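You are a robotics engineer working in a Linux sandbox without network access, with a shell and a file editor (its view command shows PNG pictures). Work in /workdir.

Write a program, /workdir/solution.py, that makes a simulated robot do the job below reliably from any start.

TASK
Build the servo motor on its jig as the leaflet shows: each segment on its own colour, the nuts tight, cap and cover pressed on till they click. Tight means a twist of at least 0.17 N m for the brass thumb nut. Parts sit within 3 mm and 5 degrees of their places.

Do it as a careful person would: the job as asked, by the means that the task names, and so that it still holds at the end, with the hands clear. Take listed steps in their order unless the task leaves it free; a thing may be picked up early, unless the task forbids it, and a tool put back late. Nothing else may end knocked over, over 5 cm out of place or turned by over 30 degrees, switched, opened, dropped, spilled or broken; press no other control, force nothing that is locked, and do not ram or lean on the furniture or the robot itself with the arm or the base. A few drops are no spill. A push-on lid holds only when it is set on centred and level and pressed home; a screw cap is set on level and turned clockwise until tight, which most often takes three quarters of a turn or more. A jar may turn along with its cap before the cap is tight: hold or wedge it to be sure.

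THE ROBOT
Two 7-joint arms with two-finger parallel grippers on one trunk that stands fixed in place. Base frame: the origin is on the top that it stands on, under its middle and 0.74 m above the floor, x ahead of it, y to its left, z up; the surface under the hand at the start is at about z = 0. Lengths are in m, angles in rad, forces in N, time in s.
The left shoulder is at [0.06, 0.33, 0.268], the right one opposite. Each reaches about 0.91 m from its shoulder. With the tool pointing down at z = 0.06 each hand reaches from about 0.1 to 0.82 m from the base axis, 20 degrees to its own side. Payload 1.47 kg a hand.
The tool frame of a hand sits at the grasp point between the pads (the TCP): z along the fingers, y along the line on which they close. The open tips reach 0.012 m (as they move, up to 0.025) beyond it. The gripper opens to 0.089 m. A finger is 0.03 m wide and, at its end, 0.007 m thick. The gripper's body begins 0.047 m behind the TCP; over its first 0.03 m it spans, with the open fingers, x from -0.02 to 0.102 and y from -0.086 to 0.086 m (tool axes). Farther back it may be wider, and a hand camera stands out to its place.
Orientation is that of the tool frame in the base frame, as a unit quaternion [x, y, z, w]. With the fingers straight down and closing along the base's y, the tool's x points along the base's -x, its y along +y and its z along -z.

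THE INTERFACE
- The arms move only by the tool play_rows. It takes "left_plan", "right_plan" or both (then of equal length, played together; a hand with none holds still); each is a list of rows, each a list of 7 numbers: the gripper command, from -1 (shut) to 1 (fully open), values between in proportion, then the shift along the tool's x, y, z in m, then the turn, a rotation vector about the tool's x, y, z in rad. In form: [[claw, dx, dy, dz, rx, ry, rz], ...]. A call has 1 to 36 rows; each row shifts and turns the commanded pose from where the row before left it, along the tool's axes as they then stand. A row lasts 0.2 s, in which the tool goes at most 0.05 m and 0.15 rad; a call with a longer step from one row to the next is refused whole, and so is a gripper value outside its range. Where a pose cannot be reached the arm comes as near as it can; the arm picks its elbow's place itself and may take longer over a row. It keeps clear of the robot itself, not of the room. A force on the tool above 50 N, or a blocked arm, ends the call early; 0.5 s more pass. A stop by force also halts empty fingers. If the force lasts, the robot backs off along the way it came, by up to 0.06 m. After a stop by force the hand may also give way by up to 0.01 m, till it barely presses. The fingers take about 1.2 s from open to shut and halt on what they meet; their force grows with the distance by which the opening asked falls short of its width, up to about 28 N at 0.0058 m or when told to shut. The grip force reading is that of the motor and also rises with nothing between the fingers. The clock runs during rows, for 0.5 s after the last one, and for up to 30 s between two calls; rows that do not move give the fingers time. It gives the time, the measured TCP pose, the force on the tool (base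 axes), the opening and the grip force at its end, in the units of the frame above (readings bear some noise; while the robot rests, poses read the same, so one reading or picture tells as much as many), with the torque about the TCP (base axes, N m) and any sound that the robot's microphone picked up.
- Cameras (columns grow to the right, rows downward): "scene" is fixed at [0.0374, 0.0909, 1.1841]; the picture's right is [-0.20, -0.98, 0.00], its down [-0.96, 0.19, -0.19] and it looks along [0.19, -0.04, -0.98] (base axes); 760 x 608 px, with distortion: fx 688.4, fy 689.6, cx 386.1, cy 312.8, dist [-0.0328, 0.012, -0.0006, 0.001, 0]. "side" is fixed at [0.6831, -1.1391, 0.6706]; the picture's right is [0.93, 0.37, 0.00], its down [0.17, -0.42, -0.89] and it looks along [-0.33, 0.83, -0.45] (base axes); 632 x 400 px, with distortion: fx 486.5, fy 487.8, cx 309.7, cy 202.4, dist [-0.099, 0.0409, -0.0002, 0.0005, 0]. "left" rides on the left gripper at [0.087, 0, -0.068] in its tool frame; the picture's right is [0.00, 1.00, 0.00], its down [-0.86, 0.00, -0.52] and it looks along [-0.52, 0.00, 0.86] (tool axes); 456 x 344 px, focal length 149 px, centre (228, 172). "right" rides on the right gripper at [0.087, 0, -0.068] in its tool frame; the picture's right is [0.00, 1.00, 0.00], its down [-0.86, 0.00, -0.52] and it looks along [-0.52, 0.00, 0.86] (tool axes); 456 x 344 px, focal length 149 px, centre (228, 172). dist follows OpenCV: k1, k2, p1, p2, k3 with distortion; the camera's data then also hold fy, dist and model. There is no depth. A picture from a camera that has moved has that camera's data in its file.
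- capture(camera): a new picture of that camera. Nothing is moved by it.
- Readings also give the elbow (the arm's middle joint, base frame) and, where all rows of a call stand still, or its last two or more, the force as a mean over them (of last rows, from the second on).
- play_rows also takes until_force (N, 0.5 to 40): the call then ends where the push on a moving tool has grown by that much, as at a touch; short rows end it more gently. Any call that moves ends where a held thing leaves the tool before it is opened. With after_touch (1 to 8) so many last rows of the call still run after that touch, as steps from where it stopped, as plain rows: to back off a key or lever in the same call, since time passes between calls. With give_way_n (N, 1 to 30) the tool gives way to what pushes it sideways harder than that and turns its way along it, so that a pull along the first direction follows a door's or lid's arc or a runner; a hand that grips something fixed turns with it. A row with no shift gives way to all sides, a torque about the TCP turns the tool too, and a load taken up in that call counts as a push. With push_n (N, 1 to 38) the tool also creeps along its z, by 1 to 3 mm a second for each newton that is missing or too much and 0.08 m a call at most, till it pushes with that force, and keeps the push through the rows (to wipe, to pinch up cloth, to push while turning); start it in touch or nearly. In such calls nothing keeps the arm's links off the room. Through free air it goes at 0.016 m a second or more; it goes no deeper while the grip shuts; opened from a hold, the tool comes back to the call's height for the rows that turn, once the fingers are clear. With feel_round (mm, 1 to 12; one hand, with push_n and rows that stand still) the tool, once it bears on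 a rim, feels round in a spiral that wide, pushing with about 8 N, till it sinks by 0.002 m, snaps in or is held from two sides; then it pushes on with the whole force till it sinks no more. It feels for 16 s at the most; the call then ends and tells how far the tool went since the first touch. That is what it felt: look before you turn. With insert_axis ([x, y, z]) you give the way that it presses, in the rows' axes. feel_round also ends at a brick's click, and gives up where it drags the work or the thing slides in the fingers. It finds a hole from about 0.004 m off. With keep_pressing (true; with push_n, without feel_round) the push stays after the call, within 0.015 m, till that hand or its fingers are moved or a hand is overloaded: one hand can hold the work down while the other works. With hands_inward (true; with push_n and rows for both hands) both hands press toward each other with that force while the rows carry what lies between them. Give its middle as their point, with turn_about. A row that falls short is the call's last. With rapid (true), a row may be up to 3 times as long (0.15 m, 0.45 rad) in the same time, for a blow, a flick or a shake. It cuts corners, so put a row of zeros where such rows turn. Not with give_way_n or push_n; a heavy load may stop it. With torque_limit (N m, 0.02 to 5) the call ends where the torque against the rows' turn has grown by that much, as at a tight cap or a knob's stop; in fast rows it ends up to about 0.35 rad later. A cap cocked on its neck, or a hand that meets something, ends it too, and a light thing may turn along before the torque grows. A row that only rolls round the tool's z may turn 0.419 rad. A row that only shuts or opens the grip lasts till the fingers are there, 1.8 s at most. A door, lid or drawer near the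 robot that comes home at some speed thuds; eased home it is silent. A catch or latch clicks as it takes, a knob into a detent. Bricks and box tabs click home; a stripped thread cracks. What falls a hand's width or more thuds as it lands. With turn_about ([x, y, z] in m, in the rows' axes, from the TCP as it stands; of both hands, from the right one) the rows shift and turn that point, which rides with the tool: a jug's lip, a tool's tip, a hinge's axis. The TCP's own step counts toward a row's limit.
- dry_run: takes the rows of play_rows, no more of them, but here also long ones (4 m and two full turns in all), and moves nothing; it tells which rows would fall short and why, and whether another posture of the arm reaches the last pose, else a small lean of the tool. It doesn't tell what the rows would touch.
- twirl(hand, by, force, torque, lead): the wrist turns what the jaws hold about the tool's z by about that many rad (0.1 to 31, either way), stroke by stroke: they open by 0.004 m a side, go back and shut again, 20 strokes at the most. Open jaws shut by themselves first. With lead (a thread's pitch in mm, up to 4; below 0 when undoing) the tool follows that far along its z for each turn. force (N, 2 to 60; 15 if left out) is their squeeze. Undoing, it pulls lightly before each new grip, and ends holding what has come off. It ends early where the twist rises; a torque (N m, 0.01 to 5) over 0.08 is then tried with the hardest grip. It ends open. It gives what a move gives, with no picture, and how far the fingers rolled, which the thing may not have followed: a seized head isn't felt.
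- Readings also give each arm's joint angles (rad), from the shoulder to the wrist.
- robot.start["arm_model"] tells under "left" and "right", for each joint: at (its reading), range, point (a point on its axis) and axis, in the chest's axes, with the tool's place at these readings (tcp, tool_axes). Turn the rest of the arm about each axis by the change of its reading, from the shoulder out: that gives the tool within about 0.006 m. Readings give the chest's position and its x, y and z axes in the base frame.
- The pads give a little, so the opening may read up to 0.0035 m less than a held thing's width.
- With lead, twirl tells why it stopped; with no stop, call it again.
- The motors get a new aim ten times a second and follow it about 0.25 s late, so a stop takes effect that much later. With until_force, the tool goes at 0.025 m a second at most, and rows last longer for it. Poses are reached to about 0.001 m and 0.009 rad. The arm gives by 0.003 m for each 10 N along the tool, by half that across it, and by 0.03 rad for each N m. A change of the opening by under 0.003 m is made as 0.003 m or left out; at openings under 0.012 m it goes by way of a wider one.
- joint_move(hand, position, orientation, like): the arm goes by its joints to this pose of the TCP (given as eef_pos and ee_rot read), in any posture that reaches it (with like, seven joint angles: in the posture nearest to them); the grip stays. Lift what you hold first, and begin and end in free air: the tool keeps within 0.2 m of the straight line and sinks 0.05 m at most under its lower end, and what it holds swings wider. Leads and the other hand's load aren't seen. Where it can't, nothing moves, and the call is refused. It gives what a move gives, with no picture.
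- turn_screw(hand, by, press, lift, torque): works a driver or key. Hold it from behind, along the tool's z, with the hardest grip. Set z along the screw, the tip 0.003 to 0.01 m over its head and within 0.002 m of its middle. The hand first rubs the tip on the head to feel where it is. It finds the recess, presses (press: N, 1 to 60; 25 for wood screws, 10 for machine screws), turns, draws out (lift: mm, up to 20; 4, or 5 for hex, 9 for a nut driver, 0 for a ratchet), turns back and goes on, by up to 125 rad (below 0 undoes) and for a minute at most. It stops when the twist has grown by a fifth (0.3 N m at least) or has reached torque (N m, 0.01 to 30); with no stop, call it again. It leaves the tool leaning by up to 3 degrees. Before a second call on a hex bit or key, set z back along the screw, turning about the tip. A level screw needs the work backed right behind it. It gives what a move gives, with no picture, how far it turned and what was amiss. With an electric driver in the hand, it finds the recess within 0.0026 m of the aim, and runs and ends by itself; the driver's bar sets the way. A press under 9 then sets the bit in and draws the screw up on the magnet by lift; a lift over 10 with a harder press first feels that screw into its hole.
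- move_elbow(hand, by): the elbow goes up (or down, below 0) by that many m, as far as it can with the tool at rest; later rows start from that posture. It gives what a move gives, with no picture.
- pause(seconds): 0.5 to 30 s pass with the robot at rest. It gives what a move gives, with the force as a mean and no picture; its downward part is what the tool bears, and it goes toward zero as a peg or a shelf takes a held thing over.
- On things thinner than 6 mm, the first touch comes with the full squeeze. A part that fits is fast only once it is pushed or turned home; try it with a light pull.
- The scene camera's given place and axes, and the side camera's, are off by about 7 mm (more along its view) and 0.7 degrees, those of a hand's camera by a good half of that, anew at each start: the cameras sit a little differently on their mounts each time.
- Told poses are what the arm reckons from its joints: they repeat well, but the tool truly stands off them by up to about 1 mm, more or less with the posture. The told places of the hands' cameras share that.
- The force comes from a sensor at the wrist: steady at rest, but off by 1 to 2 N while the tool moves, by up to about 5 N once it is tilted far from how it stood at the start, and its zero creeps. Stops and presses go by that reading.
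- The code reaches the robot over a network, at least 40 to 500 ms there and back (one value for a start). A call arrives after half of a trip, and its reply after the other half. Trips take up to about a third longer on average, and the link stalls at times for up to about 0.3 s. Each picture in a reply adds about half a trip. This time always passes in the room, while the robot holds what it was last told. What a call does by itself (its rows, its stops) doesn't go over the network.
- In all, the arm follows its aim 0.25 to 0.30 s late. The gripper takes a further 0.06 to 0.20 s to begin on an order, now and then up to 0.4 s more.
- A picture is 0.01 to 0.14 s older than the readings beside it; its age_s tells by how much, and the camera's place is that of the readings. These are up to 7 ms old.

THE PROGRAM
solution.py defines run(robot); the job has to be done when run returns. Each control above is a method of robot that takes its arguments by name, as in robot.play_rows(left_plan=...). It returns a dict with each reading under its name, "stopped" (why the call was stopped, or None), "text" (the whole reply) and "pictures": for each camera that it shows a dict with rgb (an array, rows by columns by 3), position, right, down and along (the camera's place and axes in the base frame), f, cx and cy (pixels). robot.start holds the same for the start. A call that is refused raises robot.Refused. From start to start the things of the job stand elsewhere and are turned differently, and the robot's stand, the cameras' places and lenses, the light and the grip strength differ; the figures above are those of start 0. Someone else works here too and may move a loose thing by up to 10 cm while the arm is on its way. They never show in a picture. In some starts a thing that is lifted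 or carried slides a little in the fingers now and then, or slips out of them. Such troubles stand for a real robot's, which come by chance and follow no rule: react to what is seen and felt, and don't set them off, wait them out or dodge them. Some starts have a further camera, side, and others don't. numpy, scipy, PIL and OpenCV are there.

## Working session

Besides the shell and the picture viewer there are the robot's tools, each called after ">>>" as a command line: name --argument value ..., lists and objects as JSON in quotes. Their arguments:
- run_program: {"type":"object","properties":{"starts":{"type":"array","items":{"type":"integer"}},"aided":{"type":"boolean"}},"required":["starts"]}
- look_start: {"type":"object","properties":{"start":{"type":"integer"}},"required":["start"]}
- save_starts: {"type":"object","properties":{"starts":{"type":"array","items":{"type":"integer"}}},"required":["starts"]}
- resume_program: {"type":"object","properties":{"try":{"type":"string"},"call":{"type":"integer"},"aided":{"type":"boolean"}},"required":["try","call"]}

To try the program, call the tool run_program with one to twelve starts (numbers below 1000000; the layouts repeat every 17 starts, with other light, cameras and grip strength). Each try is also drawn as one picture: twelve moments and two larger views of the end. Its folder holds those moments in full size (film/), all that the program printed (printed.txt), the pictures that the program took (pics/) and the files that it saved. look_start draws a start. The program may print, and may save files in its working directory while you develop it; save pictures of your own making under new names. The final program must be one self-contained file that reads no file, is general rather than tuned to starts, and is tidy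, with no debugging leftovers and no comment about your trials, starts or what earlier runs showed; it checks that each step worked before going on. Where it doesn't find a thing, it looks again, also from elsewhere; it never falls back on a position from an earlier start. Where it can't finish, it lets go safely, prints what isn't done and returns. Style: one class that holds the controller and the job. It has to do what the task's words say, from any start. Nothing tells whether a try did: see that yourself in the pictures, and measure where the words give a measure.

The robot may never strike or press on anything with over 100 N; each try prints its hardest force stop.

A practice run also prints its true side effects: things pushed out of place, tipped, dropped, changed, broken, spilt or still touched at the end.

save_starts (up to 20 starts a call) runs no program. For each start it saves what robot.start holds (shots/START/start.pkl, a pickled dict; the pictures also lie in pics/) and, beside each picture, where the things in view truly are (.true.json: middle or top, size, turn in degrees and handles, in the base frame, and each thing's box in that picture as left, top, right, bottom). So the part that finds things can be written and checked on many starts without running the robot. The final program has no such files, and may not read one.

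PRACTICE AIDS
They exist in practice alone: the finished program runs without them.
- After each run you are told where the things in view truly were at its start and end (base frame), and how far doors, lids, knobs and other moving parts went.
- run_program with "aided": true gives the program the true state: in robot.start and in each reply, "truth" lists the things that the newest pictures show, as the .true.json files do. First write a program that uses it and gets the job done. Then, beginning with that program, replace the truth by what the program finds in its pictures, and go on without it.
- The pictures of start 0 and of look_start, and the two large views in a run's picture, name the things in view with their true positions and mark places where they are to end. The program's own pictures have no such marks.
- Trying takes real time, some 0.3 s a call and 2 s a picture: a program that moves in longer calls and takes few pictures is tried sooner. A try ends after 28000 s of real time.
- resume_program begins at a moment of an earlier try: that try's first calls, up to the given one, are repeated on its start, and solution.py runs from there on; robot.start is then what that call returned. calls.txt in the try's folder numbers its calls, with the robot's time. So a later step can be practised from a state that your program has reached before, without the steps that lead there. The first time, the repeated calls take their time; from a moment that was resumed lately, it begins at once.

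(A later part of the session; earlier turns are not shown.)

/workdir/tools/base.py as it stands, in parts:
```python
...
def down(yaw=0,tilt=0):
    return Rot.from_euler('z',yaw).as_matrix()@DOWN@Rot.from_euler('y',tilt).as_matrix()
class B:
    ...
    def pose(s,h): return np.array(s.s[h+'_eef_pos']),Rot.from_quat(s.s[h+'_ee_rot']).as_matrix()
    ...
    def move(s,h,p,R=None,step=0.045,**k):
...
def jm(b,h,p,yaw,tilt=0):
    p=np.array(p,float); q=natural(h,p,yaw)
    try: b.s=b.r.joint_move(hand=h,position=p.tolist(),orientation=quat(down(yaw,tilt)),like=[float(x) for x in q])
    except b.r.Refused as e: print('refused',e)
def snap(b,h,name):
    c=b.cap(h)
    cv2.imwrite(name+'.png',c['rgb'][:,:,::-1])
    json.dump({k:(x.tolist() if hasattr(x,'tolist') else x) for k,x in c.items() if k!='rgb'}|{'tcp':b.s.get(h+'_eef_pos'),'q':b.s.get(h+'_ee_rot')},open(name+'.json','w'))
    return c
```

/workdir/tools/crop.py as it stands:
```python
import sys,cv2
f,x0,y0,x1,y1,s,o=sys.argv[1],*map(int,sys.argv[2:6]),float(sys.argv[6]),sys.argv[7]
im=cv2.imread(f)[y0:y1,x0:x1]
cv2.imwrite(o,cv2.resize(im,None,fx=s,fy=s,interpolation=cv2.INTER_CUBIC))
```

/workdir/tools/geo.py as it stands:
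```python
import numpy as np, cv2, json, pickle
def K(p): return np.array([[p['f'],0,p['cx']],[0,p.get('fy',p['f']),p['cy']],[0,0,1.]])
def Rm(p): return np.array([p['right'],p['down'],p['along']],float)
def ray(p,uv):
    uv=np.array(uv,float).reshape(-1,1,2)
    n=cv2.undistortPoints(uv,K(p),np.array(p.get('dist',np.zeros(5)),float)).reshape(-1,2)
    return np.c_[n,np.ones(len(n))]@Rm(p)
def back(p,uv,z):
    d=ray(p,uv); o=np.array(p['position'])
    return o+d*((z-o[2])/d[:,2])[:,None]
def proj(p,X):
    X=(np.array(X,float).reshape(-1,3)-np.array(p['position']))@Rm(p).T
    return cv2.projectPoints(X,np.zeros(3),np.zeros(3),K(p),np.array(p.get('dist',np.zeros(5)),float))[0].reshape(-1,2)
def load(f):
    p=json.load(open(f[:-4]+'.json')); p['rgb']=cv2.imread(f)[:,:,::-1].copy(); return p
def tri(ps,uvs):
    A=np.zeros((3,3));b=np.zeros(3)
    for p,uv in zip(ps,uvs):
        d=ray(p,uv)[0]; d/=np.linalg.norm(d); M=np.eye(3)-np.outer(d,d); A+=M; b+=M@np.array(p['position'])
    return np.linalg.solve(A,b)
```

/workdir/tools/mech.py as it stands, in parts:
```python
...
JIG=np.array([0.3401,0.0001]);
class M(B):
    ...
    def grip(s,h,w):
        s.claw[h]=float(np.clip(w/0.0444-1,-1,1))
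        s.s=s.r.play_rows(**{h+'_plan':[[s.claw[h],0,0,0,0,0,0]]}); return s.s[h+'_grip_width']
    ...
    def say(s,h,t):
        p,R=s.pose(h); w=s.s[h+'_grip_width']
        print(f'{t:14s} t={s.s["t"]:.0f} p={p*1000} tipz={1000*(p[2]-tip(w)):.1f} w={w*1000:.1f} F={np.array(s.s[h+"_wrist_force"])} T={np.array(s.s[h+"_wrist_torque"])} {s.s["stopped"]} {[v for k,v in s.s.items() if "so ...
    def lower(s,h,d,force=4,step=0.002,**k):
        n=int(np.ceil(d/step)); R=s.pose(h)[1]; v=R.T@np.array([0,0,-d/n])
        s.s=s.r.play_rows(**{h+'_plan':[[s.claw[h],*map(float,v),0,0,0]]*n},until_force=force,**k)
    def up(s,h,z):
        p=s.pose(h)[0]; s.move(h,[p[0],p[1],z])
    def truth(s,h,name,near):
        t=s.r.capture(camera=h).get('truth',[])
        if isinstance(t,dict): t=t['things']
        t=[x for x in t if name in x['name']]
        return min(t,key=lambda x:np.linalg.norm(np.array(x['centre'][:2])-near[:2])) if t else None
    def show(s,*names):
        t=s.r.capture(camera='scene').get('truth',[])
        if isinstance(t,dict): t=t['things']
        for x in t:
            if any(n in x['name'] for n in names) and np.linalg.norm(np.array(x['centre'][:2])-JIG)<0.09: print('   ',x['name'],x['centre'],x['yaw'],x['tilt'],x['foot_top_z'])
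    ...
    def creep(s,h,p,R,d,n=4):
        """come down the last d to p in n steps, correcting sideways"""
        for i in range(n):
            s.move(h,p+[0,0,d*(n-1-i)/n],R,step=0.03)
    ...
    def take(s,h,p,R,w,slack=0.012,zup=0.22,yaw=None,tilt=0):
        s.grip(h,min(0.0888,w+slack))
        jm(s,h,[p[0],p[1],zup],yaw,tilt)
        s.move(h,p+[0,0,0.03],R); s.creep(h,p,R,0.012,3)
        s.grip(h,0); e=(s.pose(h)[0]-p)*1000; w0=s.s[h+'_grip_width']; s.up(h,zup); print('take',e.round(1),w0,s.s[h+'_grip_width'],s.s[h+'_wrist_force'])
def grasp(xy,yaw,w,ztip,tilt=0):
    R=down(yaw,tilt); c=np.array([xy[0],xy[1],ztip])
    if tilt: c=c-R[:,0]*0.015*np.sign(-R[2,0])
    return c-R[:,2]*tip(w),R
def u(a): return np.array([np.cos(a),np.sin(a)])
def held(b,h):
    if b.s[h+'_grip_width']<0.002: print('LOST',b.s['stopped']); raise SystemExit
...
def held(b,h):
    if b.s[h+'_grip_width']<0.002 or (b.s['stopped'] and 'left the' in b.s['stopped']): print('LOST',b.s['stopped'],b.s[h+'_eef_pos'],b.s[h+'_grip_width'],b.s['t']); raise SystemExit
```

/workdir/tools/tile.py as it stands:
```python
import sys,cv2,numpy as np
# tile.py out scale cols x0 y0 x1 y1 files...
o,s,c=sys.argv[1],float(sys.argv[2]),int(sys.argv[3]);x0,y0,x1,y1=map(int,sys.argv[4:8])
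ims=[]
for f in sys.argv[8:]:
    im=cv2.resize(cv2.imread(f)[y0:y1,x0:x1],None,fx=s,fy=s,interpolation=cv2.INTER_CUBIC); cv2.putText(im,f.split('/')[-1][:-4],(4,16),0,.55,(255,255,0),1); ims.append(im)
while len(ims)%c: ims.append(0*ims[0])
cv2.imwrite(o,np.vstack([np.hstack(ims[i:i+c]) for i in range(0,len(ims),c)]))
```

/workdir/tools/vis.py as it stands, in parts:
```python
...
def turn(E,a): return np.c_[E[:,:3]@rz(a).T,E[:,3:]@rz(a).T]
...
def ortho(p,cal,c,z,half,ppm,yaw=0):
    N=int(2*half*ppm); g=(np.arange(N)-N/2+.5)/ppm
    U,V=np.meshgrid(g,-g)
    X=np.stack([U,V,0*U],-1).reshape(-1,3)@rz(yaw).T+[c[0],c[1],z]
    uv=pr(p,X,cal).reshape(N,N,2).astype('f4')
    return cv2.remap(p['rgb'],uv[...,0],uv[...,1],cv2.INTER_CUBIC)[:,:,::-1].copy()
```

View /workdir/v/a.png

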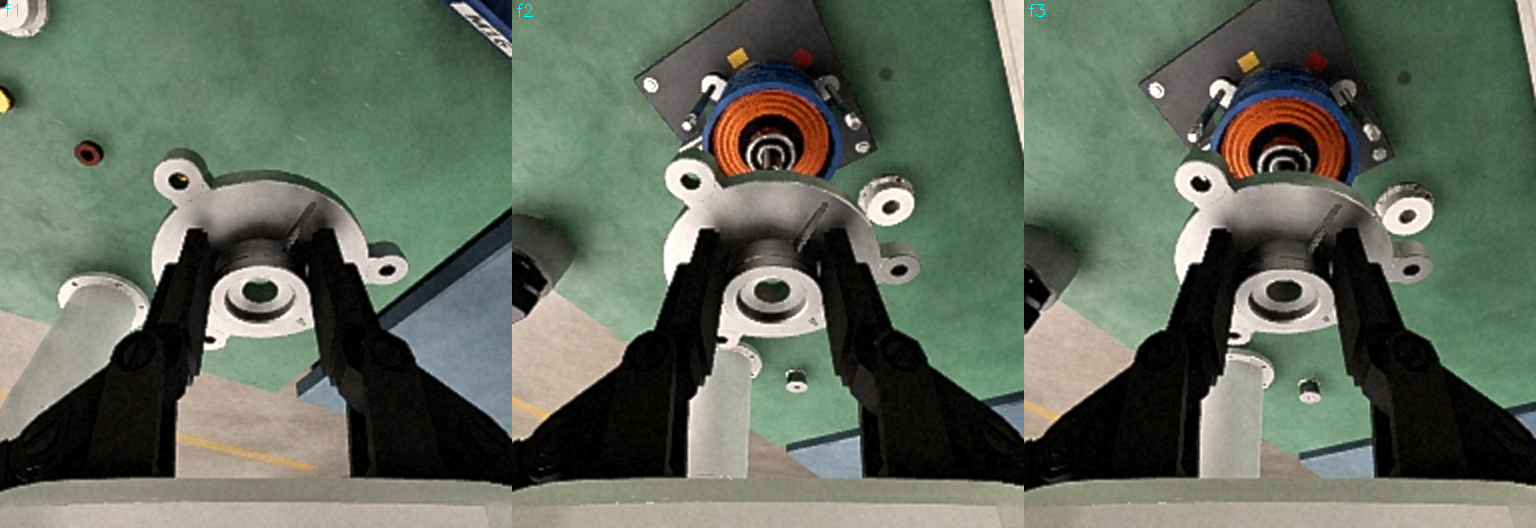

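```bash
cd /workdir && cat > /tmp/o.py <<'E'
import sys; sys.path.insert(0,'/workdir/tools')
from geo import *; from vis import *
cal=np.load('v/cal_right.npy')[:6]
ims=[]
for f,z in (('runs/010_start0/shield_t.png',0.012),('runs/010_start0/shield_t.png',0.027),('runs/010_start0/shield_o.png',0.012)):
    p=load(f); im=ortho(p,cal,(0.426,-0.364),z,0.075,4000); N=len(im)
    for k in range(-7,8):
        cv2.line(im,(N//2+k*40,0),(N//2+k*40,8),(0,255,255),1); cv2.line(im,(0,N//2+k*40),(8,N//2+k*40),(0,255,255),1)
    cv2.drawMarker(im,(N//2,N//2),(0,0,255)); ims.append(im); print(p['position'])
cv2.imwrite('v/a.png',np.hstack(ims))
E
python /tmp/o.py; python tools/crop.py runs/004_start0/shield_s.png 130 40 330 200 5 v/b.png
```

```text
[0.4727, -0.3639, 0.1656]
[0.4727, -0.3639, 0.1656]
[0.4261, -0.2368, 0.1263]
```

View /workdir/v/a.png

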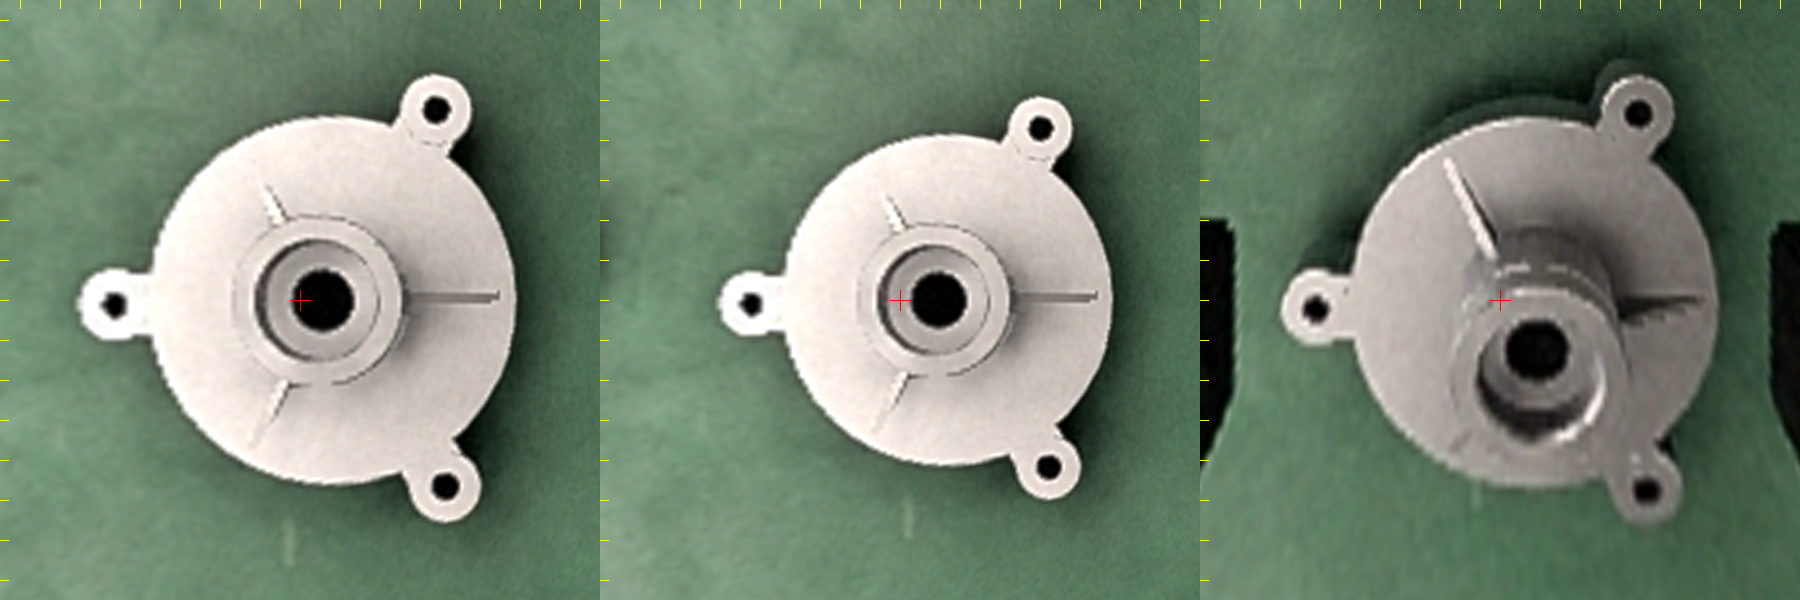

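View /workdir/v/b.png

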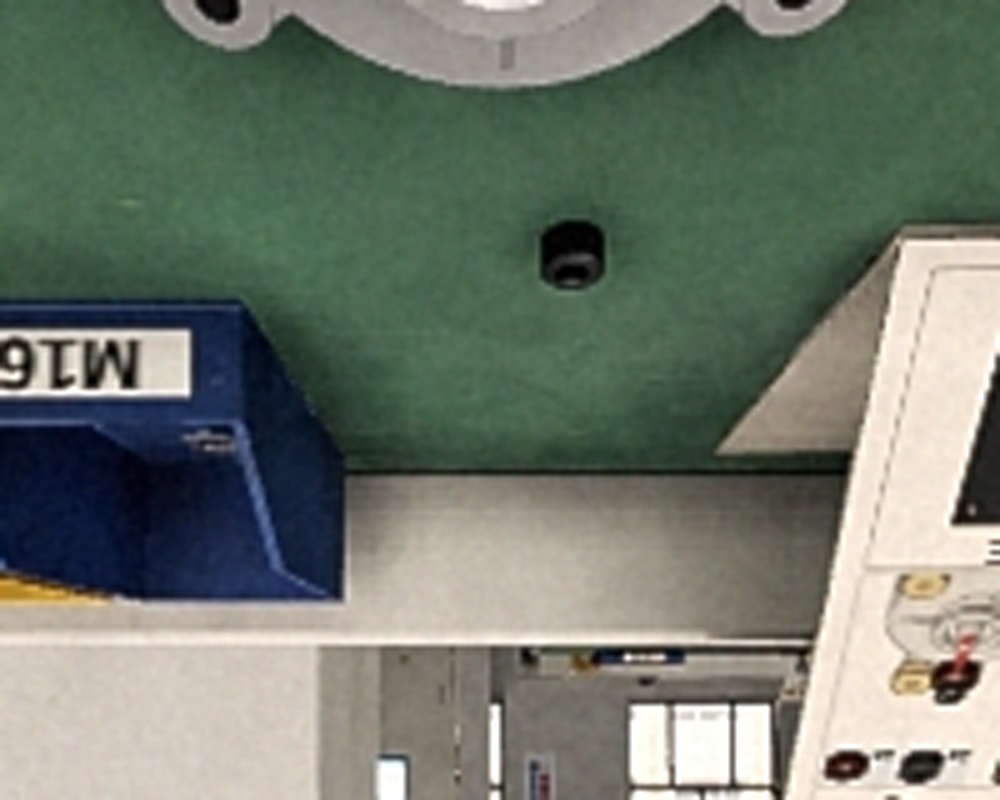

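```bash
cd /workdir
cat > solution.py <<'E'
import sys
sys.path.insert(0,'/workdir/tools')
from mech import *
def run(robot):
    b=M(robot); h='right'; Y=-2*np.pi/3
    jm(b,h,[0.426,-0.364,0.2],np.pi)
    c=np.array([0.4347,-0.3638]); y=np.radians(181)
    b.take(h,*grasp(c,y,0.0387,0.017),0.0387,yaw=y,zup=0.23); snap(b,h,'f1')
    t=b.truth(h,'shield',np.array([0.426,-0.364])); print(t); b.say(h,'held')
    b.move(h,[*JIG,0.23],down(Y),step=0.025); held(b,h)
    p,R=grasp(JIG,Y,0.0387,0.186)
    b.creep(h,p+[0,0,0.003],R,0.006); snap(b,h,'f2')
    for i in range(5):
        b.lower(h,0.02,step=0.002,force=5); b.say(h,'down'); 
        if b.s['stopped']: break
    snap(b,h,'f3'); b.show('shield')
E
```

```text
(no output)
```

>>> resume_program --try "020_start0" --call 308 --aided true

```text
start 0: the program ran to its end; ended at 419 s after 24 calls; force stops 0; side effects: sm shield is still touched; picture: runs/022_start0/film.png
truly, at the start (base frame, m): motor bearing middle [0.169, 0.106, 0.005], turned 122.0 degrees; motor bearing middle [0.465, 0.078, 0.005], turned -80.0 degrees; yellow stator segment middle [0.329, 0.353, 0.026], turned 98.0 degrees; green stator segment middle [0.44, -0.007, 0.026], turned -22.0 degrees; red stator segment middle [0.354, 0.257, 0.026], turned 170.0 degrees; yellow stator segment middle [0.247, 0.526, 0.026], turned -173.0 degrees; green stator segment middle [0.209, 0.354, 0.026], turned 116.0 degrees; red stator segment middle [0.291, 0.172, 0.026], turned -33.0 degrees; orange bus ring middle [0.452, 0.333, 0.005], turned 64.0 degrees; blue stator housing middle [0.151, -0.071, 0.034], turned -170.0 degrees; servo rotor middle [0.079, -0.17, 0.07], turned -94.0 degrees; front shield middle [0.426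, -0.364, 0.014], turned 91.0 degrees; brown lip seal middle [0.292, -0.245, 0.005], turned -33.0 degrees; black shaft spacer middle [0.548, -0.343, 0.005], turned 97.0 degrees; toothed pulley middle [0.143, -0.433, 0.011], turned 170.0 degrees; brass thumb nut middle [0.248, -0.102, 0.007], turned -54.0 degrees
truly, at the end (base frame, m): motor bearing middle [0.34, 0.0, 0.097], turned 121.0 degrees; orange bus ring middle [0.34, 0.0, 0.08], turned 25.0 degrees; blue stator housing middle [0.34, 0.0, 0.062], turned -140.0 degrees; servo rotor middle [0.34, 0.0, 0.099], turned -116.0 degrees; front shield middle [0.336, -0.008, 0.106], turned 151.0 degrees; brown lip seal middle [0.292, -0.245, 0.005], turned -33.0 degrees; black shaft spacer middle [0.548, -0.343, 0.005], turned 97.0 degrees; toothed pulley middle [0.143, -0.433, 0.011], turned 170.0 degrees; brass thumb nut middle [0.248, -0.102, 0.007], turned -54.0 degrees; brass thumb nut middle [0.308, -0.157, 0.007], turned 43.0 degrees; brass thumb nut middle [0.311, -0.348, 0.007], turned -165.0 degrees; red shaft cap middle [0.201, 0.193, 0.007], turned -97.0 degrees; black terminal cover middle [0.446, 0.432, 0.007], turned 27.0 degrees; motor leaflet middle [0.628, -0.041, 0.133], turned -88.0 degrees
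take [-0.2  0.1 -0. ] 0.0387 0.0387 [0.0, 0.0, -0.9]
{'name': 'front shield', 'centre': [0.426, -0.364, 0.202], 'size': [0.111, 0.109, 0.027], 'yaw': 91.0, 'tilt': 0, 'foot_top_z': [0.189, 0.216]}
held           t=400 p=[ 434.7 -364.4  229.8] tipz=205.8 w=38.7 F=[ 0.   0.  -0.9] T=[ 0.   -0.01  0.01] None []
down           t=410 p=[340.1  -0.  192.6] tipz=168.6 w=38.7 F=[ 0.1  0.1 -1.6] T=[-0.01  0.01  0.  ] None []
down           t=412 p=[340.1  -0.5 172.2] tipz=148.2 w=38.7 F=[-0.4  0.1 -1.3] T=[-0.02 -0.08  0.  ] None []
down           t=415 p=[340.6  -0.1 152.4] tipz=128.4 w=38.7 F=[ 0.3  0.  -1.1] T=[ 0.03 -0.01 -0.01] None []
down           t=417 p=[340.6   0.2 133. ] tipz=109.0 w=38.7 F=[0.4 0.2 0.4] T=[-0.05 -0.1  -0.01] None []
down           t=418 p=[340.6  -0.  133.1] tipz=109.1 w=38.7 F=[-0.4  0.   0.4] T=[-0.05 -0.07 -0.01] stopped in row 3 (right hand): the force on the tool changed by as much as was asked; the commanded pose now lies on the row's line, as far along as the tool got []
    front shield [0.336, -0.008, 0.106] 151.0 0 [0.092, 0.119]
```

```bash
cd /workdir && cd runs/022_start0 && tail -1 calls.txt; python ../../tools/tile.py ../../v/a.png 2 3 100 80 356 344 f?.png
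```

```text
332 418.6 s capture
```

View /workdir/v/a.png

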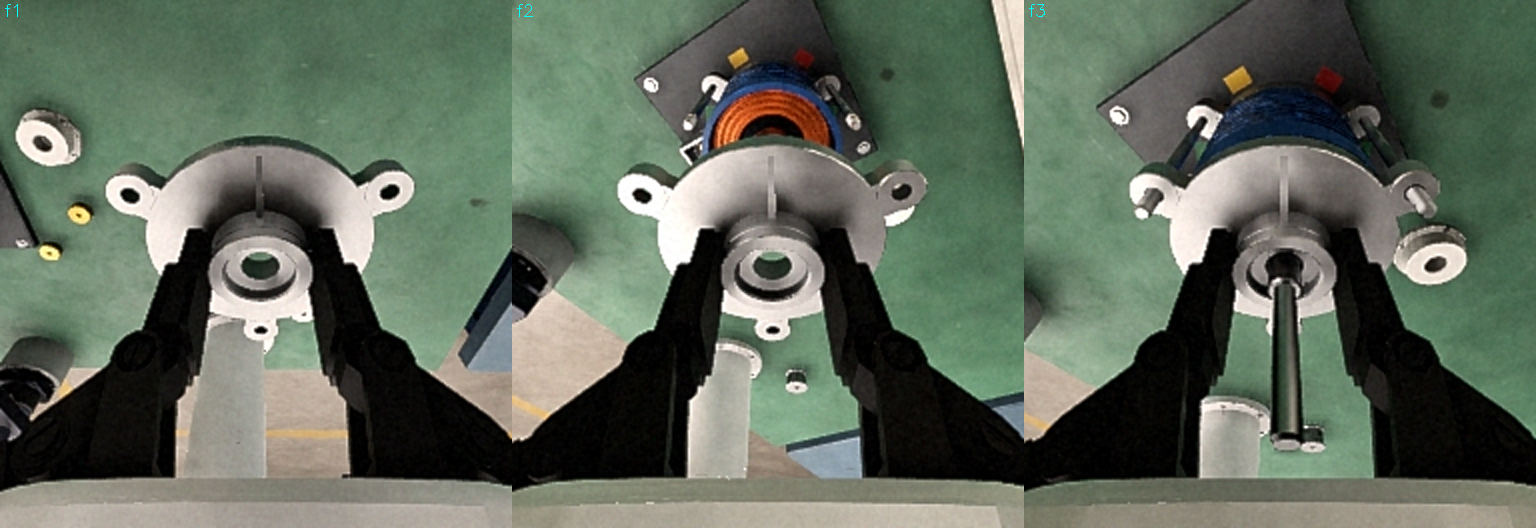

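```bash
cd /workdir
cat > solution.py <<'E'
import sys
sys.path.insert(0,'/workdir/tools')
from mech import *
def run(robot):
    b=M(robot); h='right'; Y=-2*np.pi/3
    b.s=robot.pause(seconds=0.5); b.grip(h,0.046); b.up(h,0.22)
    t=b.truth(h,'nut',np.array([0.308,-0.157]))
    b.take(h,*grasp(t['centre'],np.pi,0.024,0.003),0.024,yaw=np.pi,zup=0.2)
    A=-2*np.pi/3; P=JIG+0.054*u(A); y=A+np.pi
    y=A
    p,R=grasp(P,y,0.024,0.120)
    b.move(h,[*P,0.2],R,step=0.025); held(b,h)
    b.move(h,p+[0,0,0.009],R);b.creep(h,p+[0,0,0.003],R,0.006); snap(b,h,'n1')
    b.lower(h,0.02,step=0.0015,force=4); b.say(h,'down'); snap(b,h,'n2'); b.show('nut')
    for i in range(3):
        b.s=robot.twirl(hand=h,by=6.28,torque=0.25,lead=1.5); b.say(h,'twirl'); print([l for l in b.s['text'].split('\n') if not l.startswith(('left','right_','chest'))]); b.show('nut')
        snap(b,h,f'n{3+i}')
E
```

```text
(no output)
```

>>> resume_program --try "022_start0" --call 330 --aided true

```text
start 0: the program ran to its end; ended at 517 s after 31 calls; force stops 0; side effects: none; picture: runs/023_start0/film.png
truly, at the start (base frame, m): motor bearing middle [0.169, 0.106, 0.005], turned 122.0 degrees; motor bearing middle [0.465, 0.078, 0.005], turned -80.0 degrees; yellow stator segment middle [0.329, 0.353, 0.026], turned 98.0 degrees; green stator segment middle [0.44, -0.007, 0.026], turned -22.0 degrees; red stator segment middle [0.354, 0.257, 0.026], turned 170.0 degrees; yellow stator segment middle [0.247, 0.526, 0.026], turned -173.0 degrees; green stator segment middle [0.209, 0.354, 0.026], turned 116.0 degrees; red stator segment middle [0.291, 0.172, 0.026], turned -33.0 degrees; orange bus ring middle [0.452, 0.333, 0.005], turned 64.0 degrees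; blue stator housing middle [0.151, -0.071, 0.034], turned -170.0 degrees; servo rotor middle [0.079, -0.17, 0.07], turned -94.0 degrees; front shield middle [0.426, -0.364, 0.014], turned 91.0 degrees; brown lip seal middle [0.292, -0.245, 0.005], turned -33.0 degrees; black shaft spacer middle [0.548, -0.343, 0.005], turned 97.0 degrees; toothed pulley middle [0.143, -0.433, 0.011], turned 170.0 degrees; brass thumb nut middle [0.248, -0.102, 0.007], turned -54.0 degrees
truly, at the end (base frame, m): motor bearing middle [0.34, 0.0, 0.097], turned 121.0 degrees; orange bus ring middle [0.34, 0.0, 0.08], turned 25.0 degrees; blue stator housing middle [0.34, 0.0, 0.062], turned -140.0 degrees; servo rotor middle [0.34, 0.0, 0.099], turned -116.0 degrees; front shield middle [0.336, -0.008, 0.106], turned 151.0 degrees; brown lip seal middle [0.292, -0.245, 0.005], turned -33.0 degrees; black shaft spacer middle [0.548, -0.343, 0.005], turned 97.0 degrees; toothed pulley middle [0.143, -0.433, 0.011], turned 170.0 degrees; brass thumb nut middle [0.248, -0.102, 0.007], turned -54.0 degrees; brass thumb nut middle [0.313, -0.047, 0.116], turned 99.0 degrees; brass thumb nut middle [0.311, -0.348, 0.007], turned -165.0 degrees; red shaft cap middle [0.201, 0.193, 0.007], turned -97.0 degrees; black terminal cover middle [0.446, 0.432, 0.007], turned 27.0 degrees; motor leaflet middle [0.628, -0.041, 0.133], turned -88.0 degrees
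take [ 0.7  0.4 -0.3] 0.0241 0.0241 [0.3, 0.5, -0.4]
down           t=439 p=[313.3 -46.3 143.2] tipz=118.3 w=24.1 F=[ 0.  -0.2  0.3] T=[-0.02  0.01  0.01] stopped in row 6 (right hand): the force on the tool changed by as much as was asked; the commanded pose now lies on the row's line, as far along as the tool got []
    brass thumb nut [0.313, -0.046, 0.123] 102.0 0 [0.116, 0.13]
twirl          t=468 p=[313.4 -47.  141.7] tipz=117.5 w=36.0 F=[0.2 0.  0.5] T=[-0.01  0.03  0.  ] None []
['t: 467.5', 'fingers rolled: 6.283', 'strokes: 4']
    brass thumb nut [0.313, -0.047, 0.118] 101.0 0 [0.111, 0.125]
twirl          t=497 p=[313.2 -47.1 140.1] tipz=115.9 w=36.0 F=[0.3 0.3 0.2] T=[-0.05  0.05  0.  ] None []
['t: 496.9', 'fingers rolled: 6.283', 'strokes: 4']
    brass thumb nut [0.313, -0.047, 0.117] 100.0 0 [0.11, 0.124]
twirl          t=517 p=[313.2 -46.9 139.2] tipz=114.9 w=35.6 F=[0.2 0.7 0.6] T=[-0.11  0.04  0.  ] None []
['t: 517.2', 'fingers rolled: 6.283', 'strokes: 3']
    brass thumb nut [0.313, -0.047, 0.116] 99.0 0 [0.109, 0.123]
```

```bash
cd /workdir && cd runs/023_start0 && tail -1 calls.txt; head -c 800 printed.txt; python ../../tools/tile.py ../../v/a.png 2 5 148 120 308 344 n?.png
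```

```text
361 517.3 s capture
take [ 0.7  0.4 -0.3] 0.0241 0.0241 [0.3, 0.5, -0.4]
down           t=439 p=[313.3 -46.3 143.2] tipz=118.3 w=24.1 F=[ 0.  -0.2  0.3] T=[-0.02  0.01  0.01] stopped in row 6 (right hand): the force on the tool changed by as much as was asked; the commanded pose now lies on the row's line, as far along as the tool got []
    brass thumb nut [0.313, -0.046, 0.123] 102.0 0 [0.116, 0.13]
twirl          t=468 p=[313.4 -47.  141.7] tipz=117.5 w=36.0 F=[0.2 0.  0.5] T=[-0.01  0.03  0.  ] None []
['t: 467.5', 'fingers rolled: 6.283', 'strokes: 4']
    brass thumb nut [0.313, -0.047, 0.118] 101.0 0 [0.111, 0.125]
twirl          t=497 p=[313.2 -47.1 140.1] tipz=115.9 w=36.0 F=[0.3 0.3 0.2] T=[-0.05  0.05  0.  ] None []
['t: 496.9', 'fingers rolled: 6.283', 'strokes: 4']
    brass thumb nut [0.313, -0.
```

View /workdir/v/a.png

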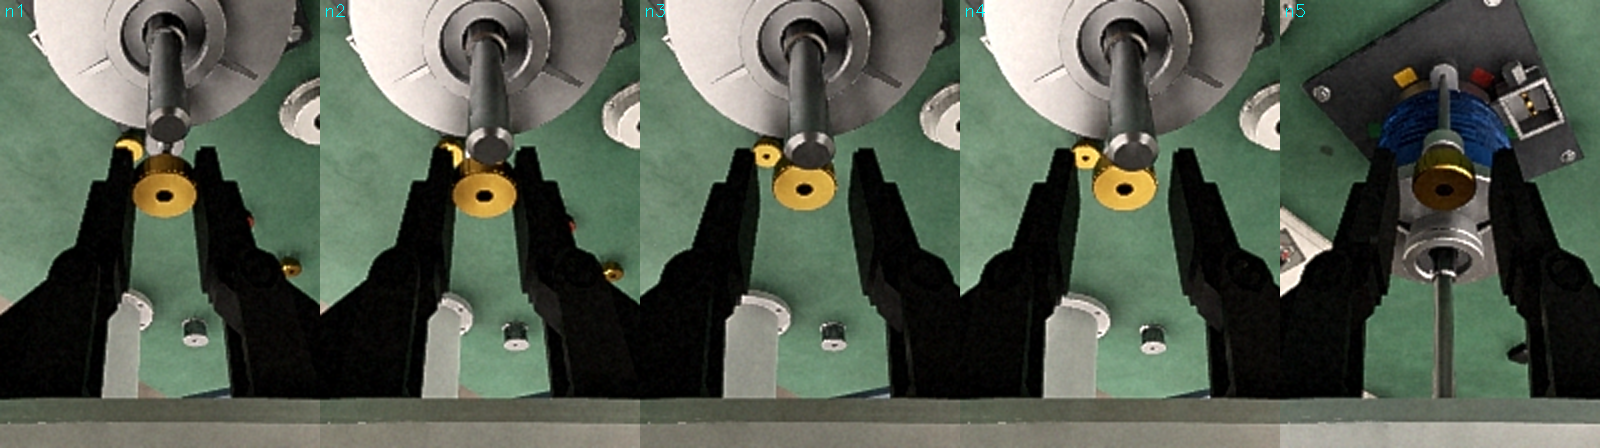

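```bash
cd /workdir && cat > solution.py <<'E'
import sys
sys.path.insert(0,'/workdir/tools')
from mech import *
def run(robot):
    b=M(robot); h='right'
    b.s=robot.pause(seconds=0.5); b.up(h,0.136)
    for i in range(3):
        b.s=robot.twirl(hand=h,by=31 if i==0 else 6,torque=0.25,lead=1.0); b.say(h,'twirl'); print([l for l in b.s['text'].split('\n') if not l.startswith(('left','right_','chest'))],[k for k in b.s if not k.startswith(('left','right'))]); b.show('nut')
        if b.s['stopped'] and i: break
    b.grip(h,0); b.say(h,'grip')
    for sg in (1,):
        b.s=robot.play_rows(right_plan=[[-1,0,0,0,0,0,0.02]]*20,torque_limit=0.25); b.say(h,'roll'); b.s=robot.pause(seconds=0.5); b.say(h,'rest'); b.show('nut')
E
```

```text
(no output)
```

>>> resume_program --try "023_start0" --call 360 --aided true

```text
start 0: the program ran to its end; ended at 460 s after 10 calls; force stops 0; side effects: none; picture: runs/024_start0/film.png
truly, at the start (base frame, m): motor bearing middle [0.169, 0.106, 0.005], turned 122.0 degrees; motor bearing middle [0.465, 0.078, 0.005], turned -80.0 degrees; yellow stator segment middle [0.329, 0.353, 0.026], turned 98.0 degrees; green stator segment middle [0.44, -0.007, 0.026], turned -22.0 degrees; red stator segment middle [0.354, 0.257, 0.026], turned 170.0 degrees; yellow stator segment middle [0.247, 0.526, 0.026], turned -173.0 degrees; green stator segment middle [0.209, 0.354, 0.026], turned 116.0 degrees; red stator segment middle [0.291, 0.172, 0.026], turned -33.0 degrees; orange bus ring middle [0.452, 0.333, 0.005], turned 64.0 degrees; blue stator housing middle [0.151, -0.071, 0.034], turned -170.0 degrees; servo rotor middle [0.079, -0.17, 0.07], turned -94.0 degrees; front shield middle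 [0.426, -0.364, 0.014], turned 91.0 degrees; brown lip seal middle [0.292, -0.245, 0.005], turned -33.0 degrees; black shaft spacer middle [0.548, -0.343, 0.005], turned 97.0 degrees; toothed pulley middle [0.143, -0.433, 0.011], turned 170.0 degrees; brass thumb nut middle [0.248, -0.102, 0.007], turned -54.0 degrees
truly, at the end (base frame, m): blue stator housing middle [0.34, 0.0, 0.062], turned -140.0 degrees; servo rotor middle [0.34, 0.0, 0.099], turned -116.0 degrees; front shield middle [0.336, -0.008, 0.106], turned 151.0 degrees; brown lip seal middle [0.292, -0.245, 0.005], turned -33.0 degrees; black shaft spacer middle [0.548, -0.343, 0.005], turned 97.0 degrees; toothed pulley middle [0.143, -0.433, 0.011], turned 170.0 degrees; brass thumb nut middle [0.248, -0.102, 0.007], turned -54.0 degrees; brass thumb nut middle [0.295, -0.109, 0.012], turned 18.0 degrees; brass thumb nut middle [0.311, -0.348, 0.007], turned -165.0 degrees; red shaft cap middle [0.201, 0.193, 0.007], turned -97.0 degrees; black terminal cover middle [0.446, 0.432, 0.007], turned 27.0 degrees; motor leaflet middle [0.628, -0.041, 0.133], turned -88.0 degrees
short right [ 0.3132 -0.0466  0.136 ] [0.0003 0.0004 0.0054]
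twirl          t=451 p=[312.4 -47.6 141.2] tipz=116.9 w=0.0 F=[ 0.3 -0.3  1. ] T=[ 0.    0.06 -0.01] the jaws are shut, and hold nothing []
['t: 450.8', 'fingers rolled: 0.0', 'strokes: 0', 'stopped: the jaws are shut, and hold nothing'] ['stopped', 'text', 't', 'chest position', 'chest axes', 'fingers rolled', 'strokes', 'truth', 'pictures']
twirl          t=453 p=[312.5 -47.5 141.2] tipz=116.9 w=0.0 F=[ 0.2 -0.1  0.4] T=[ 0.    0.03 -0.01] the jaws are shut, and hold nothing []
['t: 453.0', 'fingers rolled: 0.0', 'strokes: 0', 'stopped: the jaws are shut, and hold nothing'] ['stopped', 'text', 't', 'chest position', 'chest axes', 'fingers rolled', 'strokes', 'truth', 'pictures']
grip           t=454 p=[312.5 -47.5 141.2] tipz=116.9 w=0.0 F=[ 0.2 -0.1  0.4] T=[0.02 0.03 0.  ] None []
roll           t=458 p=[312.4 -47.6 141.2] tipz=116.9 w=0.0 F=[0.  0.3 0.5] T=[-0.06 -0.01  0.01] None []
rest           t=460 p=[312.3 -47.5 141.2] tipz=116.9 w=0.0 F=[0.  0.2 0.3] T=[-0.03 -0.01  0.01] None []
```

```bash
cd /workdir
cat > solution.py <<'E'
import sys
sys.path.insert(0,'/workdir/tools')
from mech import *
def txt(b): print([l for l in b.s['text'].split('\n') if not l.startswith(('left','right','chest','t:'))])
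def run(robot):
    b=M(robot); h='right'; Y=-2*np.pi/3
    b.s=robot.pause(seconds=0.5); b.grip(h,0.046); b.up(h,0.22)
    t=b.truth(h,'nut',np.array([0.308,-0.157]))
    b.take(h,*grasp(t['centre'],np.pi,0.024,0.003),0.024,yaw=np.pi,zup=0.2)
    A=-2*np.pi/3; P=JIG+0.054*u(A); y=A
    p,R=grasp(P+[0.001,0.001],y,0.024,0.120)
    b.move(h,[*P,0.2],R,step=0.025); held(b,h)
    b.move(h,p+[0,0,0.009],R);b.creep(h,p+[0,0,0.003],R,0.006)
    b.lower(h,0.02,step=0.0015,force=3); b.say(h,'down'); b.show('nut')
    b.s=robot.play_rows(right_plan=[[-1,0,0,0,0,0,0]]*3,push_n=6,feel_round=3); b.say(h,'feel'); txt(b); b.show('nut')
    for i in range(3):
        b.s=robot.twirl(hand=h,by=31,torque=0.25,lead=1.0); b.say(h,'twirl'); txt(b); b.show('nut')
        if b.s['stopped']: break
    b.grip(h,0); b.say(h,'grip')
    b.s=robot.play_rows(right_plan=[[-1,0,0,0,0,0,0.02]]*20,torque_limit=0.25); b.say(h,'roll'); b.s=robot.pause(seconds=0.5); b.say(h,'rest'); b.show('nut')
E
```

```text
(no output)
```

>>> resume_program --try "022_start0" --call 330 --aided true

```text
start 0: the program ran to its end; ended at 609 s after 32 calls; force stops 0; side effects: sm nut is still touched; picture: runs/025_start0/film.png
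truly, at the start (base frame, m): motor bearing middle [0.169, 0.106, 0.005], turned 122.0 degrees; motor bearing middle [0.465, 0.078, 0.005], turned -80.0 degrees; yellow stator segment middle [0.329, 0.353, 0.026], turned 98.0 degrees; green stator segment middle [0.44, -0.007, 0.026], turned -22.0 degrees; red stator segment middle [0.354, 0.257, 0.026], turned 170.0 degrees; yellow stator segment middle [0.247, 0.526, 0.026], turned -173.0 degrees; green stator segment middle [0.209, 0.354, 0.026], turned 116.0 degrees; red stator segment middle [0.291, 0.172, 0.026], turned -33.0 degrees; orange bus ring middle [0.452, 0.333, 0.005], turned 64.0 degrees; blue stator housing middle [0.151, -0.071, 0.034], turned -170.0 degrees; servo rotor middle [0.079, -0.17, 0.07], turned -94.0 degrees; front shield middle [0.426, -0.364, 0.014], turned 91.0 degrees; brown lip seal middle [0.292, -0.245, 0.005], turned -33.0 degrees; black shaft spacer middle [0.548, -0.343, 0.005], turned 97.0 degrees; toothed pulley middle [0.143, -0.433, 0.011], turned 170.0 degrees; brass thumb nut middle [0.248, -0.102, 0.007], turned -54.0 degrees
truly, at the end (base frame, m): blue stator housing middle [0.34, 0.0, 0.062], turned -140.0 degrees; servo rotor middle [0.34, -0.001, 0.099], turned -117.0 degrees; front shield middle [0.335, -0.008, 0.108], turned 150.0 degrees; brown lip seal middle [0.292, -0.245, 0.005], turned -33.0 degrees; black shaft spacer middle [0.548, -0.343, 0.005], turned 97.0 degrees; toothed pulley middle [0.143, -0.433, 0.011], turned 170.0 degrees; brass thumb nut middle [0.248, -0.102, 0.007], turned -54.0 degrees; brass thumb nut middle [0.313, -0.047, 0.112], turned 52.0 degrees; brass thumb nut middle [0.311, -0.348, 0.007], turned -165.0 degrees; red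 shaft cap middle [0.201, 0.193, 0.007], turned -97.0 degrees; black terminal cover middle [0.446, 0.432, 0.007], turned 27.0 degrees; motor leaflet middle [0.628, -0.041, 0.133], turned -88.0 degrees
take [ 0.6 -0.1 -0.1] 0.0241 0.0241 [0.0, 0.4, -0.2]
down           t=439 p=[314.2 -45.8 144. ] tipz=119.1 w=24.1 F=[-0.6 -0.9  0.2] T=[ 0.01 -0.01  0.01] stopped in row 5 (right hand): the force on the tool changed by as much as was asked; the commanded pose now lies on the row's line, as far along as the tool got []
    brass thumb nut [0.314, -0.045, 0.123] 102.0 1 [0.116, 0.13]
feel           t=442 p=[313.5 -47.3 138.8] tipz=113.9 w=24.1 F=[ 0.3 -0.1  0.9] T=[-0.02 -0.02  0.01] stopped in row 3 (right hand): it sank and bears again, or is held from two sides; the commanded pose is now the measured one []
['the right tool went since the first touch: [-0.0008, -0.0014, -0.0052]', 'stopped in row 3 (right hand): it sank and bears again, or is held from two sides; the commanded pose is now the measured one']
    brass thumb nut [0.313, -0.047, 0.118] 102.0 0 [0.111, 0.125]
twirl          t=505 p=[313.9 -47.  136.9] tipz=112.7 w=36.0 F=[0.4 0.2 0.5] T=[-0.04  0.05  0.  ] None []
['fingers rolled: 18.675', 'strokes: 7']
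    brass thumb nut [0.313, -0.047, 0.115] 111.0 0 [0.108, 0.122]
twirl          t=567 p=[314.1 -47.2 133.1] tipz=108.9 w=36.0 F=[0.1 0.4 0.2] T=[-0.06  0.    0.01] None []
['fingers rolled: 16.406', 'strokes: 6']
    brass thumb nut [0.313, -0.047, 0.113] -113.0 0 [0.106, 0.12]
twirl          t=601 p=[313.9 -47.3 133.1] tipz=108.9 w=36.4 F=[ 0.2 -0.1  0.5] T=[0.01 0.02 0.  ] the twist at the wrist rose to the torque asked for []
['fingers rolled: 3.299', 'strokes: 4', 'stopped: the twist at the wrist rose to the torque asked for']
    brass thumb nut [0.313, -0.047, 0.112] 64.0 0 [0.105, 0.119]
grip           t=602 p=[314.  -47.3 133.1] tipz=108.2 w=24.1 F=[ 0.4 -0.1  0.6] T=[0.   0.04 0.  ] None []
roll           t=608 p=[313.9 -47.5 133. ] tipz=108.1 w=23.7 F=[-0.1 -0.3  1.3] T=[-0.05 -0.01  0.12] None []
rest           t=609 p=[313.9 -47.5 133. ] tipz=108.1 w=23.7 F=[-0.1 -0.1  1.1] T=[-0.05  0.01  0.  ] None []
    brass thumb nut [0.313, -0.047, 0.112] 52.0 0 [0.105, 0.119]
```

```bash
cd /workdir && tail -12 runs/025_start0/calls.txt | tr '\n' ';'; cat > solution.py <<'E'
import sys
sys.path.insert(0,'/workdir/tools')
from mech import *
def txt(b): print([l for l in b.s['text'].split('\n') if not l.startswith(('left','right','chest','t:'))])
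def yaw(b,h): R=b.pose(h)[1]; return np.degrees(np.arctan2(-R[1,0],-R[0,0]))
def run(robot):
    b=M(robot); h='right'
    b.s=robot.pause(seconds=0.5); b.show('nut','shield')
    b.grip(h,0); print(yaw(b,h))
    for lim,step in ((0.1,0.02),(0.15,0.02),(0.2,0.02),(0.25,0.02),(0.25,0.04),(0.3,0.04),(0.35,0.04)):
        b.s=robot.play_rows(right_plan=[[-1,0,0,0,0,0,step]]*15,torque_limit=lim); print(lim,step,round(yaw(b,h),1),b.s['right_wrist_torque'],b.s['right_wrist_force'],(b.s['stopped'] or '')[:70]); b.s=robot.pause(seconds=1.5); print(b.s['right_wrist_torque']); b.show('nut','shield')
E
```

```text
351 441.7 s play_rows;352 441.8 s capture;353 505.4 s twirl;354 505.4 s capture;355 567.3 s twirl;356 567.4 s capture;357 600.8 s twirl;358 600.8 s capture;359 602.0 s play_rows;360 607.8 s play_rows;361 608.9 s pause;362 609.0 s capture;
```

>>> resume_program --try "025_start0" --call 358 --aided true

```text
start 0: the program ran to its end; ended at 644 s after 24 calls; force stops 0; side effects: sm nut is still touched; picture: runs/026_start0/film.png
truly, at the start (base frame, m): motor bearing middle [0.169, 0.106, 0.005], turned 122.0 degrees; motor bearing middle [0.465, 0.078, 0.005], turned -80.0 degrees; yellow stator segment middle [0.329, 0.353, 0.026], turned 98.0 degrees; green stator segment middle [0.44, -0.007, 0.026], turned -22.0 degrees; red stator segment middle [0.354, 0.257, 0.026], turned 170.0 degrees; yellow stator segment middle [0.247, 0.526, 0.026], turned -173.0 degrees; green stator segment middle [0.209, 0.354, 0.026], turned 116.0 degrees; red stator segment middle [0.291, 0.172, 0.026], turned -33.0 degrees; orange bus ring middle [0.452, 0.333, 0.005], turned 64.0 degrees; blue stator housing middle [0.151, -0.071, 0.034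], turned -170.0 degrees; servo rotor middle [0.079, -0.17, 0.07], turned -94.0 degrees; front shield middle [0.426, -0.364, 0.014], turned 91.0 degrees; brown lip seal middle [0.292, -0.245, 0.005], turned -33.0 degrees; black shaft spacer middle [0.548, -0.343, 0.005], turned 97.0 degrees; toothed pulley middle [0.143, -0.433, 0.011], turned 170.0 degrees; brass thumb nut middle [0.248, -0.102, 0.007], turned -54.0 degrees
truly, at the end (base frame, m): blue stator housing middle [0.34, 0.0, 0.062], turned -140.0 degrees; servo rotor middle [0.34, -0.001, 0.099], turned -117.0 degrees; front shield middle [0.335, -0.008, 0.108], turned 150.0 degrees; brown lip seal middle [0.292, -0.245, 0.005], turned -33.0 degrees; black shaft spacer middle [0.548, -0.343, 0.005], turned 97.0 degrees; toothed pulley middle [0.143, -0.433, 0.011], turned 170.0 degrees; brass thumb nut middle [0.248, -0.102, 0.007], turned -54.0 degrees; brass thumb nut middle [0.313, -0.047, 0.112], turned 19.0 degrees; brass thumb nut middle [0.311, -0.348, 0.007], turned -165.0 degrees; red shaft cap middle [0.201, 0.193, 0.007], turned -97.0 degrees; black terminal cover middle [0.446, 0.432, 0.007], turned 27.0 degrees; motor leaflet middle [0.628, -0.041, 0.133], turned -88.0 degrees
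    front shield [0.335, -0.008, 0.108] 150.0 3 [0.091, 0.124]
    brass thumb nut [0.313, -0.047, 0.112] 64.0 0 [0.105, 0.119]
-178.1629392387826
0.1 0.02 -179.4 [-0.09, 0.01, 0.03] [0.0, 0.4, 0.9] stopped in row 3 (right hand): the torque grew by the amount asked; th
[-0.11, 0.02, 0.02]
    front shield [0.335, -0.008, 0.108] 150.0 3 [0.091, 0.125]
    brass thumb nut [0.313, -0.047, 0.112] 63.0 0 [0.105, 0.119]
0.15 0.02 179.3 [-0.11, 0.02, 0.06] [-0.1, -0.1, 1.2] stopped in row 3 (right hand): the torque grew by the amount asked; th
[-0.07, 0.03, 0.03]
    front shield [0.335, -0.008, 0.108] 150.0 4 [0.091, 0.125]
    brass thumb nut [0.313, -0.047, 0.112] 62.0 0 [0.105, 0.119]
0.2 0.02 176.4 [-0.03, -0.04, 0.02] [-0.3, 0.1, 0.6] stopped in row 4 (right hand): the torque grew by the amount asked; th
[-0.08, -0.03, 0.06]
    front shield [0.335, -0.008, 0.108] 150.0 4 [0.091, 0.125]
    brass thumb nut [0.313, -0.047, 0.112] 59.0 0 [0.105, 0.119]
0.25 0.02 159.7 [-0.03, 0.01, 0.16] [-0.1, 0.3, 0.9] 
[-0.04, -0.01, 0.07]
    front shield [0.335, -0.008, 0.108] 150.0 4 [0.091, 0.125]
    brass thumb nut [0.313, -0.047, 0.112] 47.0 0 [0.105, 0.119]
0.25 0.04 125.4 [-0.03, 0.03, 0.17] [-0.1, 0.3, 0.5] 
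[-0.03, -0.04, 0.05]
    front shield [0.335, -0.008, 0.108] 150.0 4 [0.091, 0.126]
    brass thumb nut [0.313, -0.047, 0.112] 32.0 0 [0.105, 0.119]
0.3 0.04 90.8 [-0.04, -0.1, 0.11] [-0.6, 0.1, 0.8] 
[-0.01, 0.07, -0.02]
    front shield [0.335, -0.008, 0.108] 150.0 4 [0.091, 0.126]
    brass thumb nut [0.313, -0.047, 0.112] 26.0 0 [0.105, 0.119]
0.35 0.04 56.4 [-0.08, 0.0, 0.08] [0.2, 1.3, 0.5] 
[-0.1, 0.07, 0.0]
    front shield [0.335, -0.008, 0.108] 150.0 5 [0.091, 0.126]
    brass thumb nut [0.313, -0.047, 0.112] 19.0 0 [0.105, 0.119]
```

```bash
cd /workdir
cat > solution.py <<'E'
import sys
sys.path.insert(0,'/workdir/tools')
from mech import *
def txt(b): print([l for l in b.s['text'].split('\n') if not l.startswith(('left','right','chest','t:'))])
def run(robot):
    b=M(robot); h='right'; Y=-2*np.pi/3
    b.s=robot.pause(seconds=0.5); b.grip(h,0.046); b.up(h,0.22)
    for near,A in (((0.308,-0.157),Y),((0.311,-0.348),0),((0.248,-0.102),-Y)):
        jm(b,h,[*near,0.2],np.pi)
        t=b.truth(h,'nut',np.array(near))
        b.take(h,*grasp(t['centre'],np.pi,0.024,0.003),0.024,yaw=np.pi,zup=0.22)
        P=JIG+0.054*u(A)
        p,R=grasp(P,Y,0.024,0.120)
        b.move(h,[*P,0.22],R,step=0.025); held(b,h)
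        b.move(h,p+[0,0,0.009],R);b.creep(h,p+[0,0,0.003],R,0.006)
        b.lower(h,0.02,step=0.0015,force=3); b.say(h,'down')
        b.s=robot.play_rows(right_plan=[[-1,0,0,0,0,0,0]]*3,push_n=6,feel_round=3); b.say(h,'feel')
        left=29
        while left>0.5:
            b.s=robot.twirl(hand=h,by=left,torque=0.06,lead=1.0); left-=b.s['fingers rolled']; txt(b)
            if b.s['stopped']: break
        b.say(h,'ran'); b.up(h,0.22)
    b.show('nut','shield')
    for rnd in range(2):
      for A in (-Y,Y,0):
        P=JIG+0.054*u(A); p,R=grasp(P,Y,0.024,0.1085)
        jm(b,h,[*P,0.22],Y); b.creep(h,p,R,0.02)
        b.s=robot.twirl(hand=h,by=15,torque=0.24,lead=1.0); txt(b); b.up(h,0.22)
      b.show('nut','shield')
E
```

```text
(no output)
```

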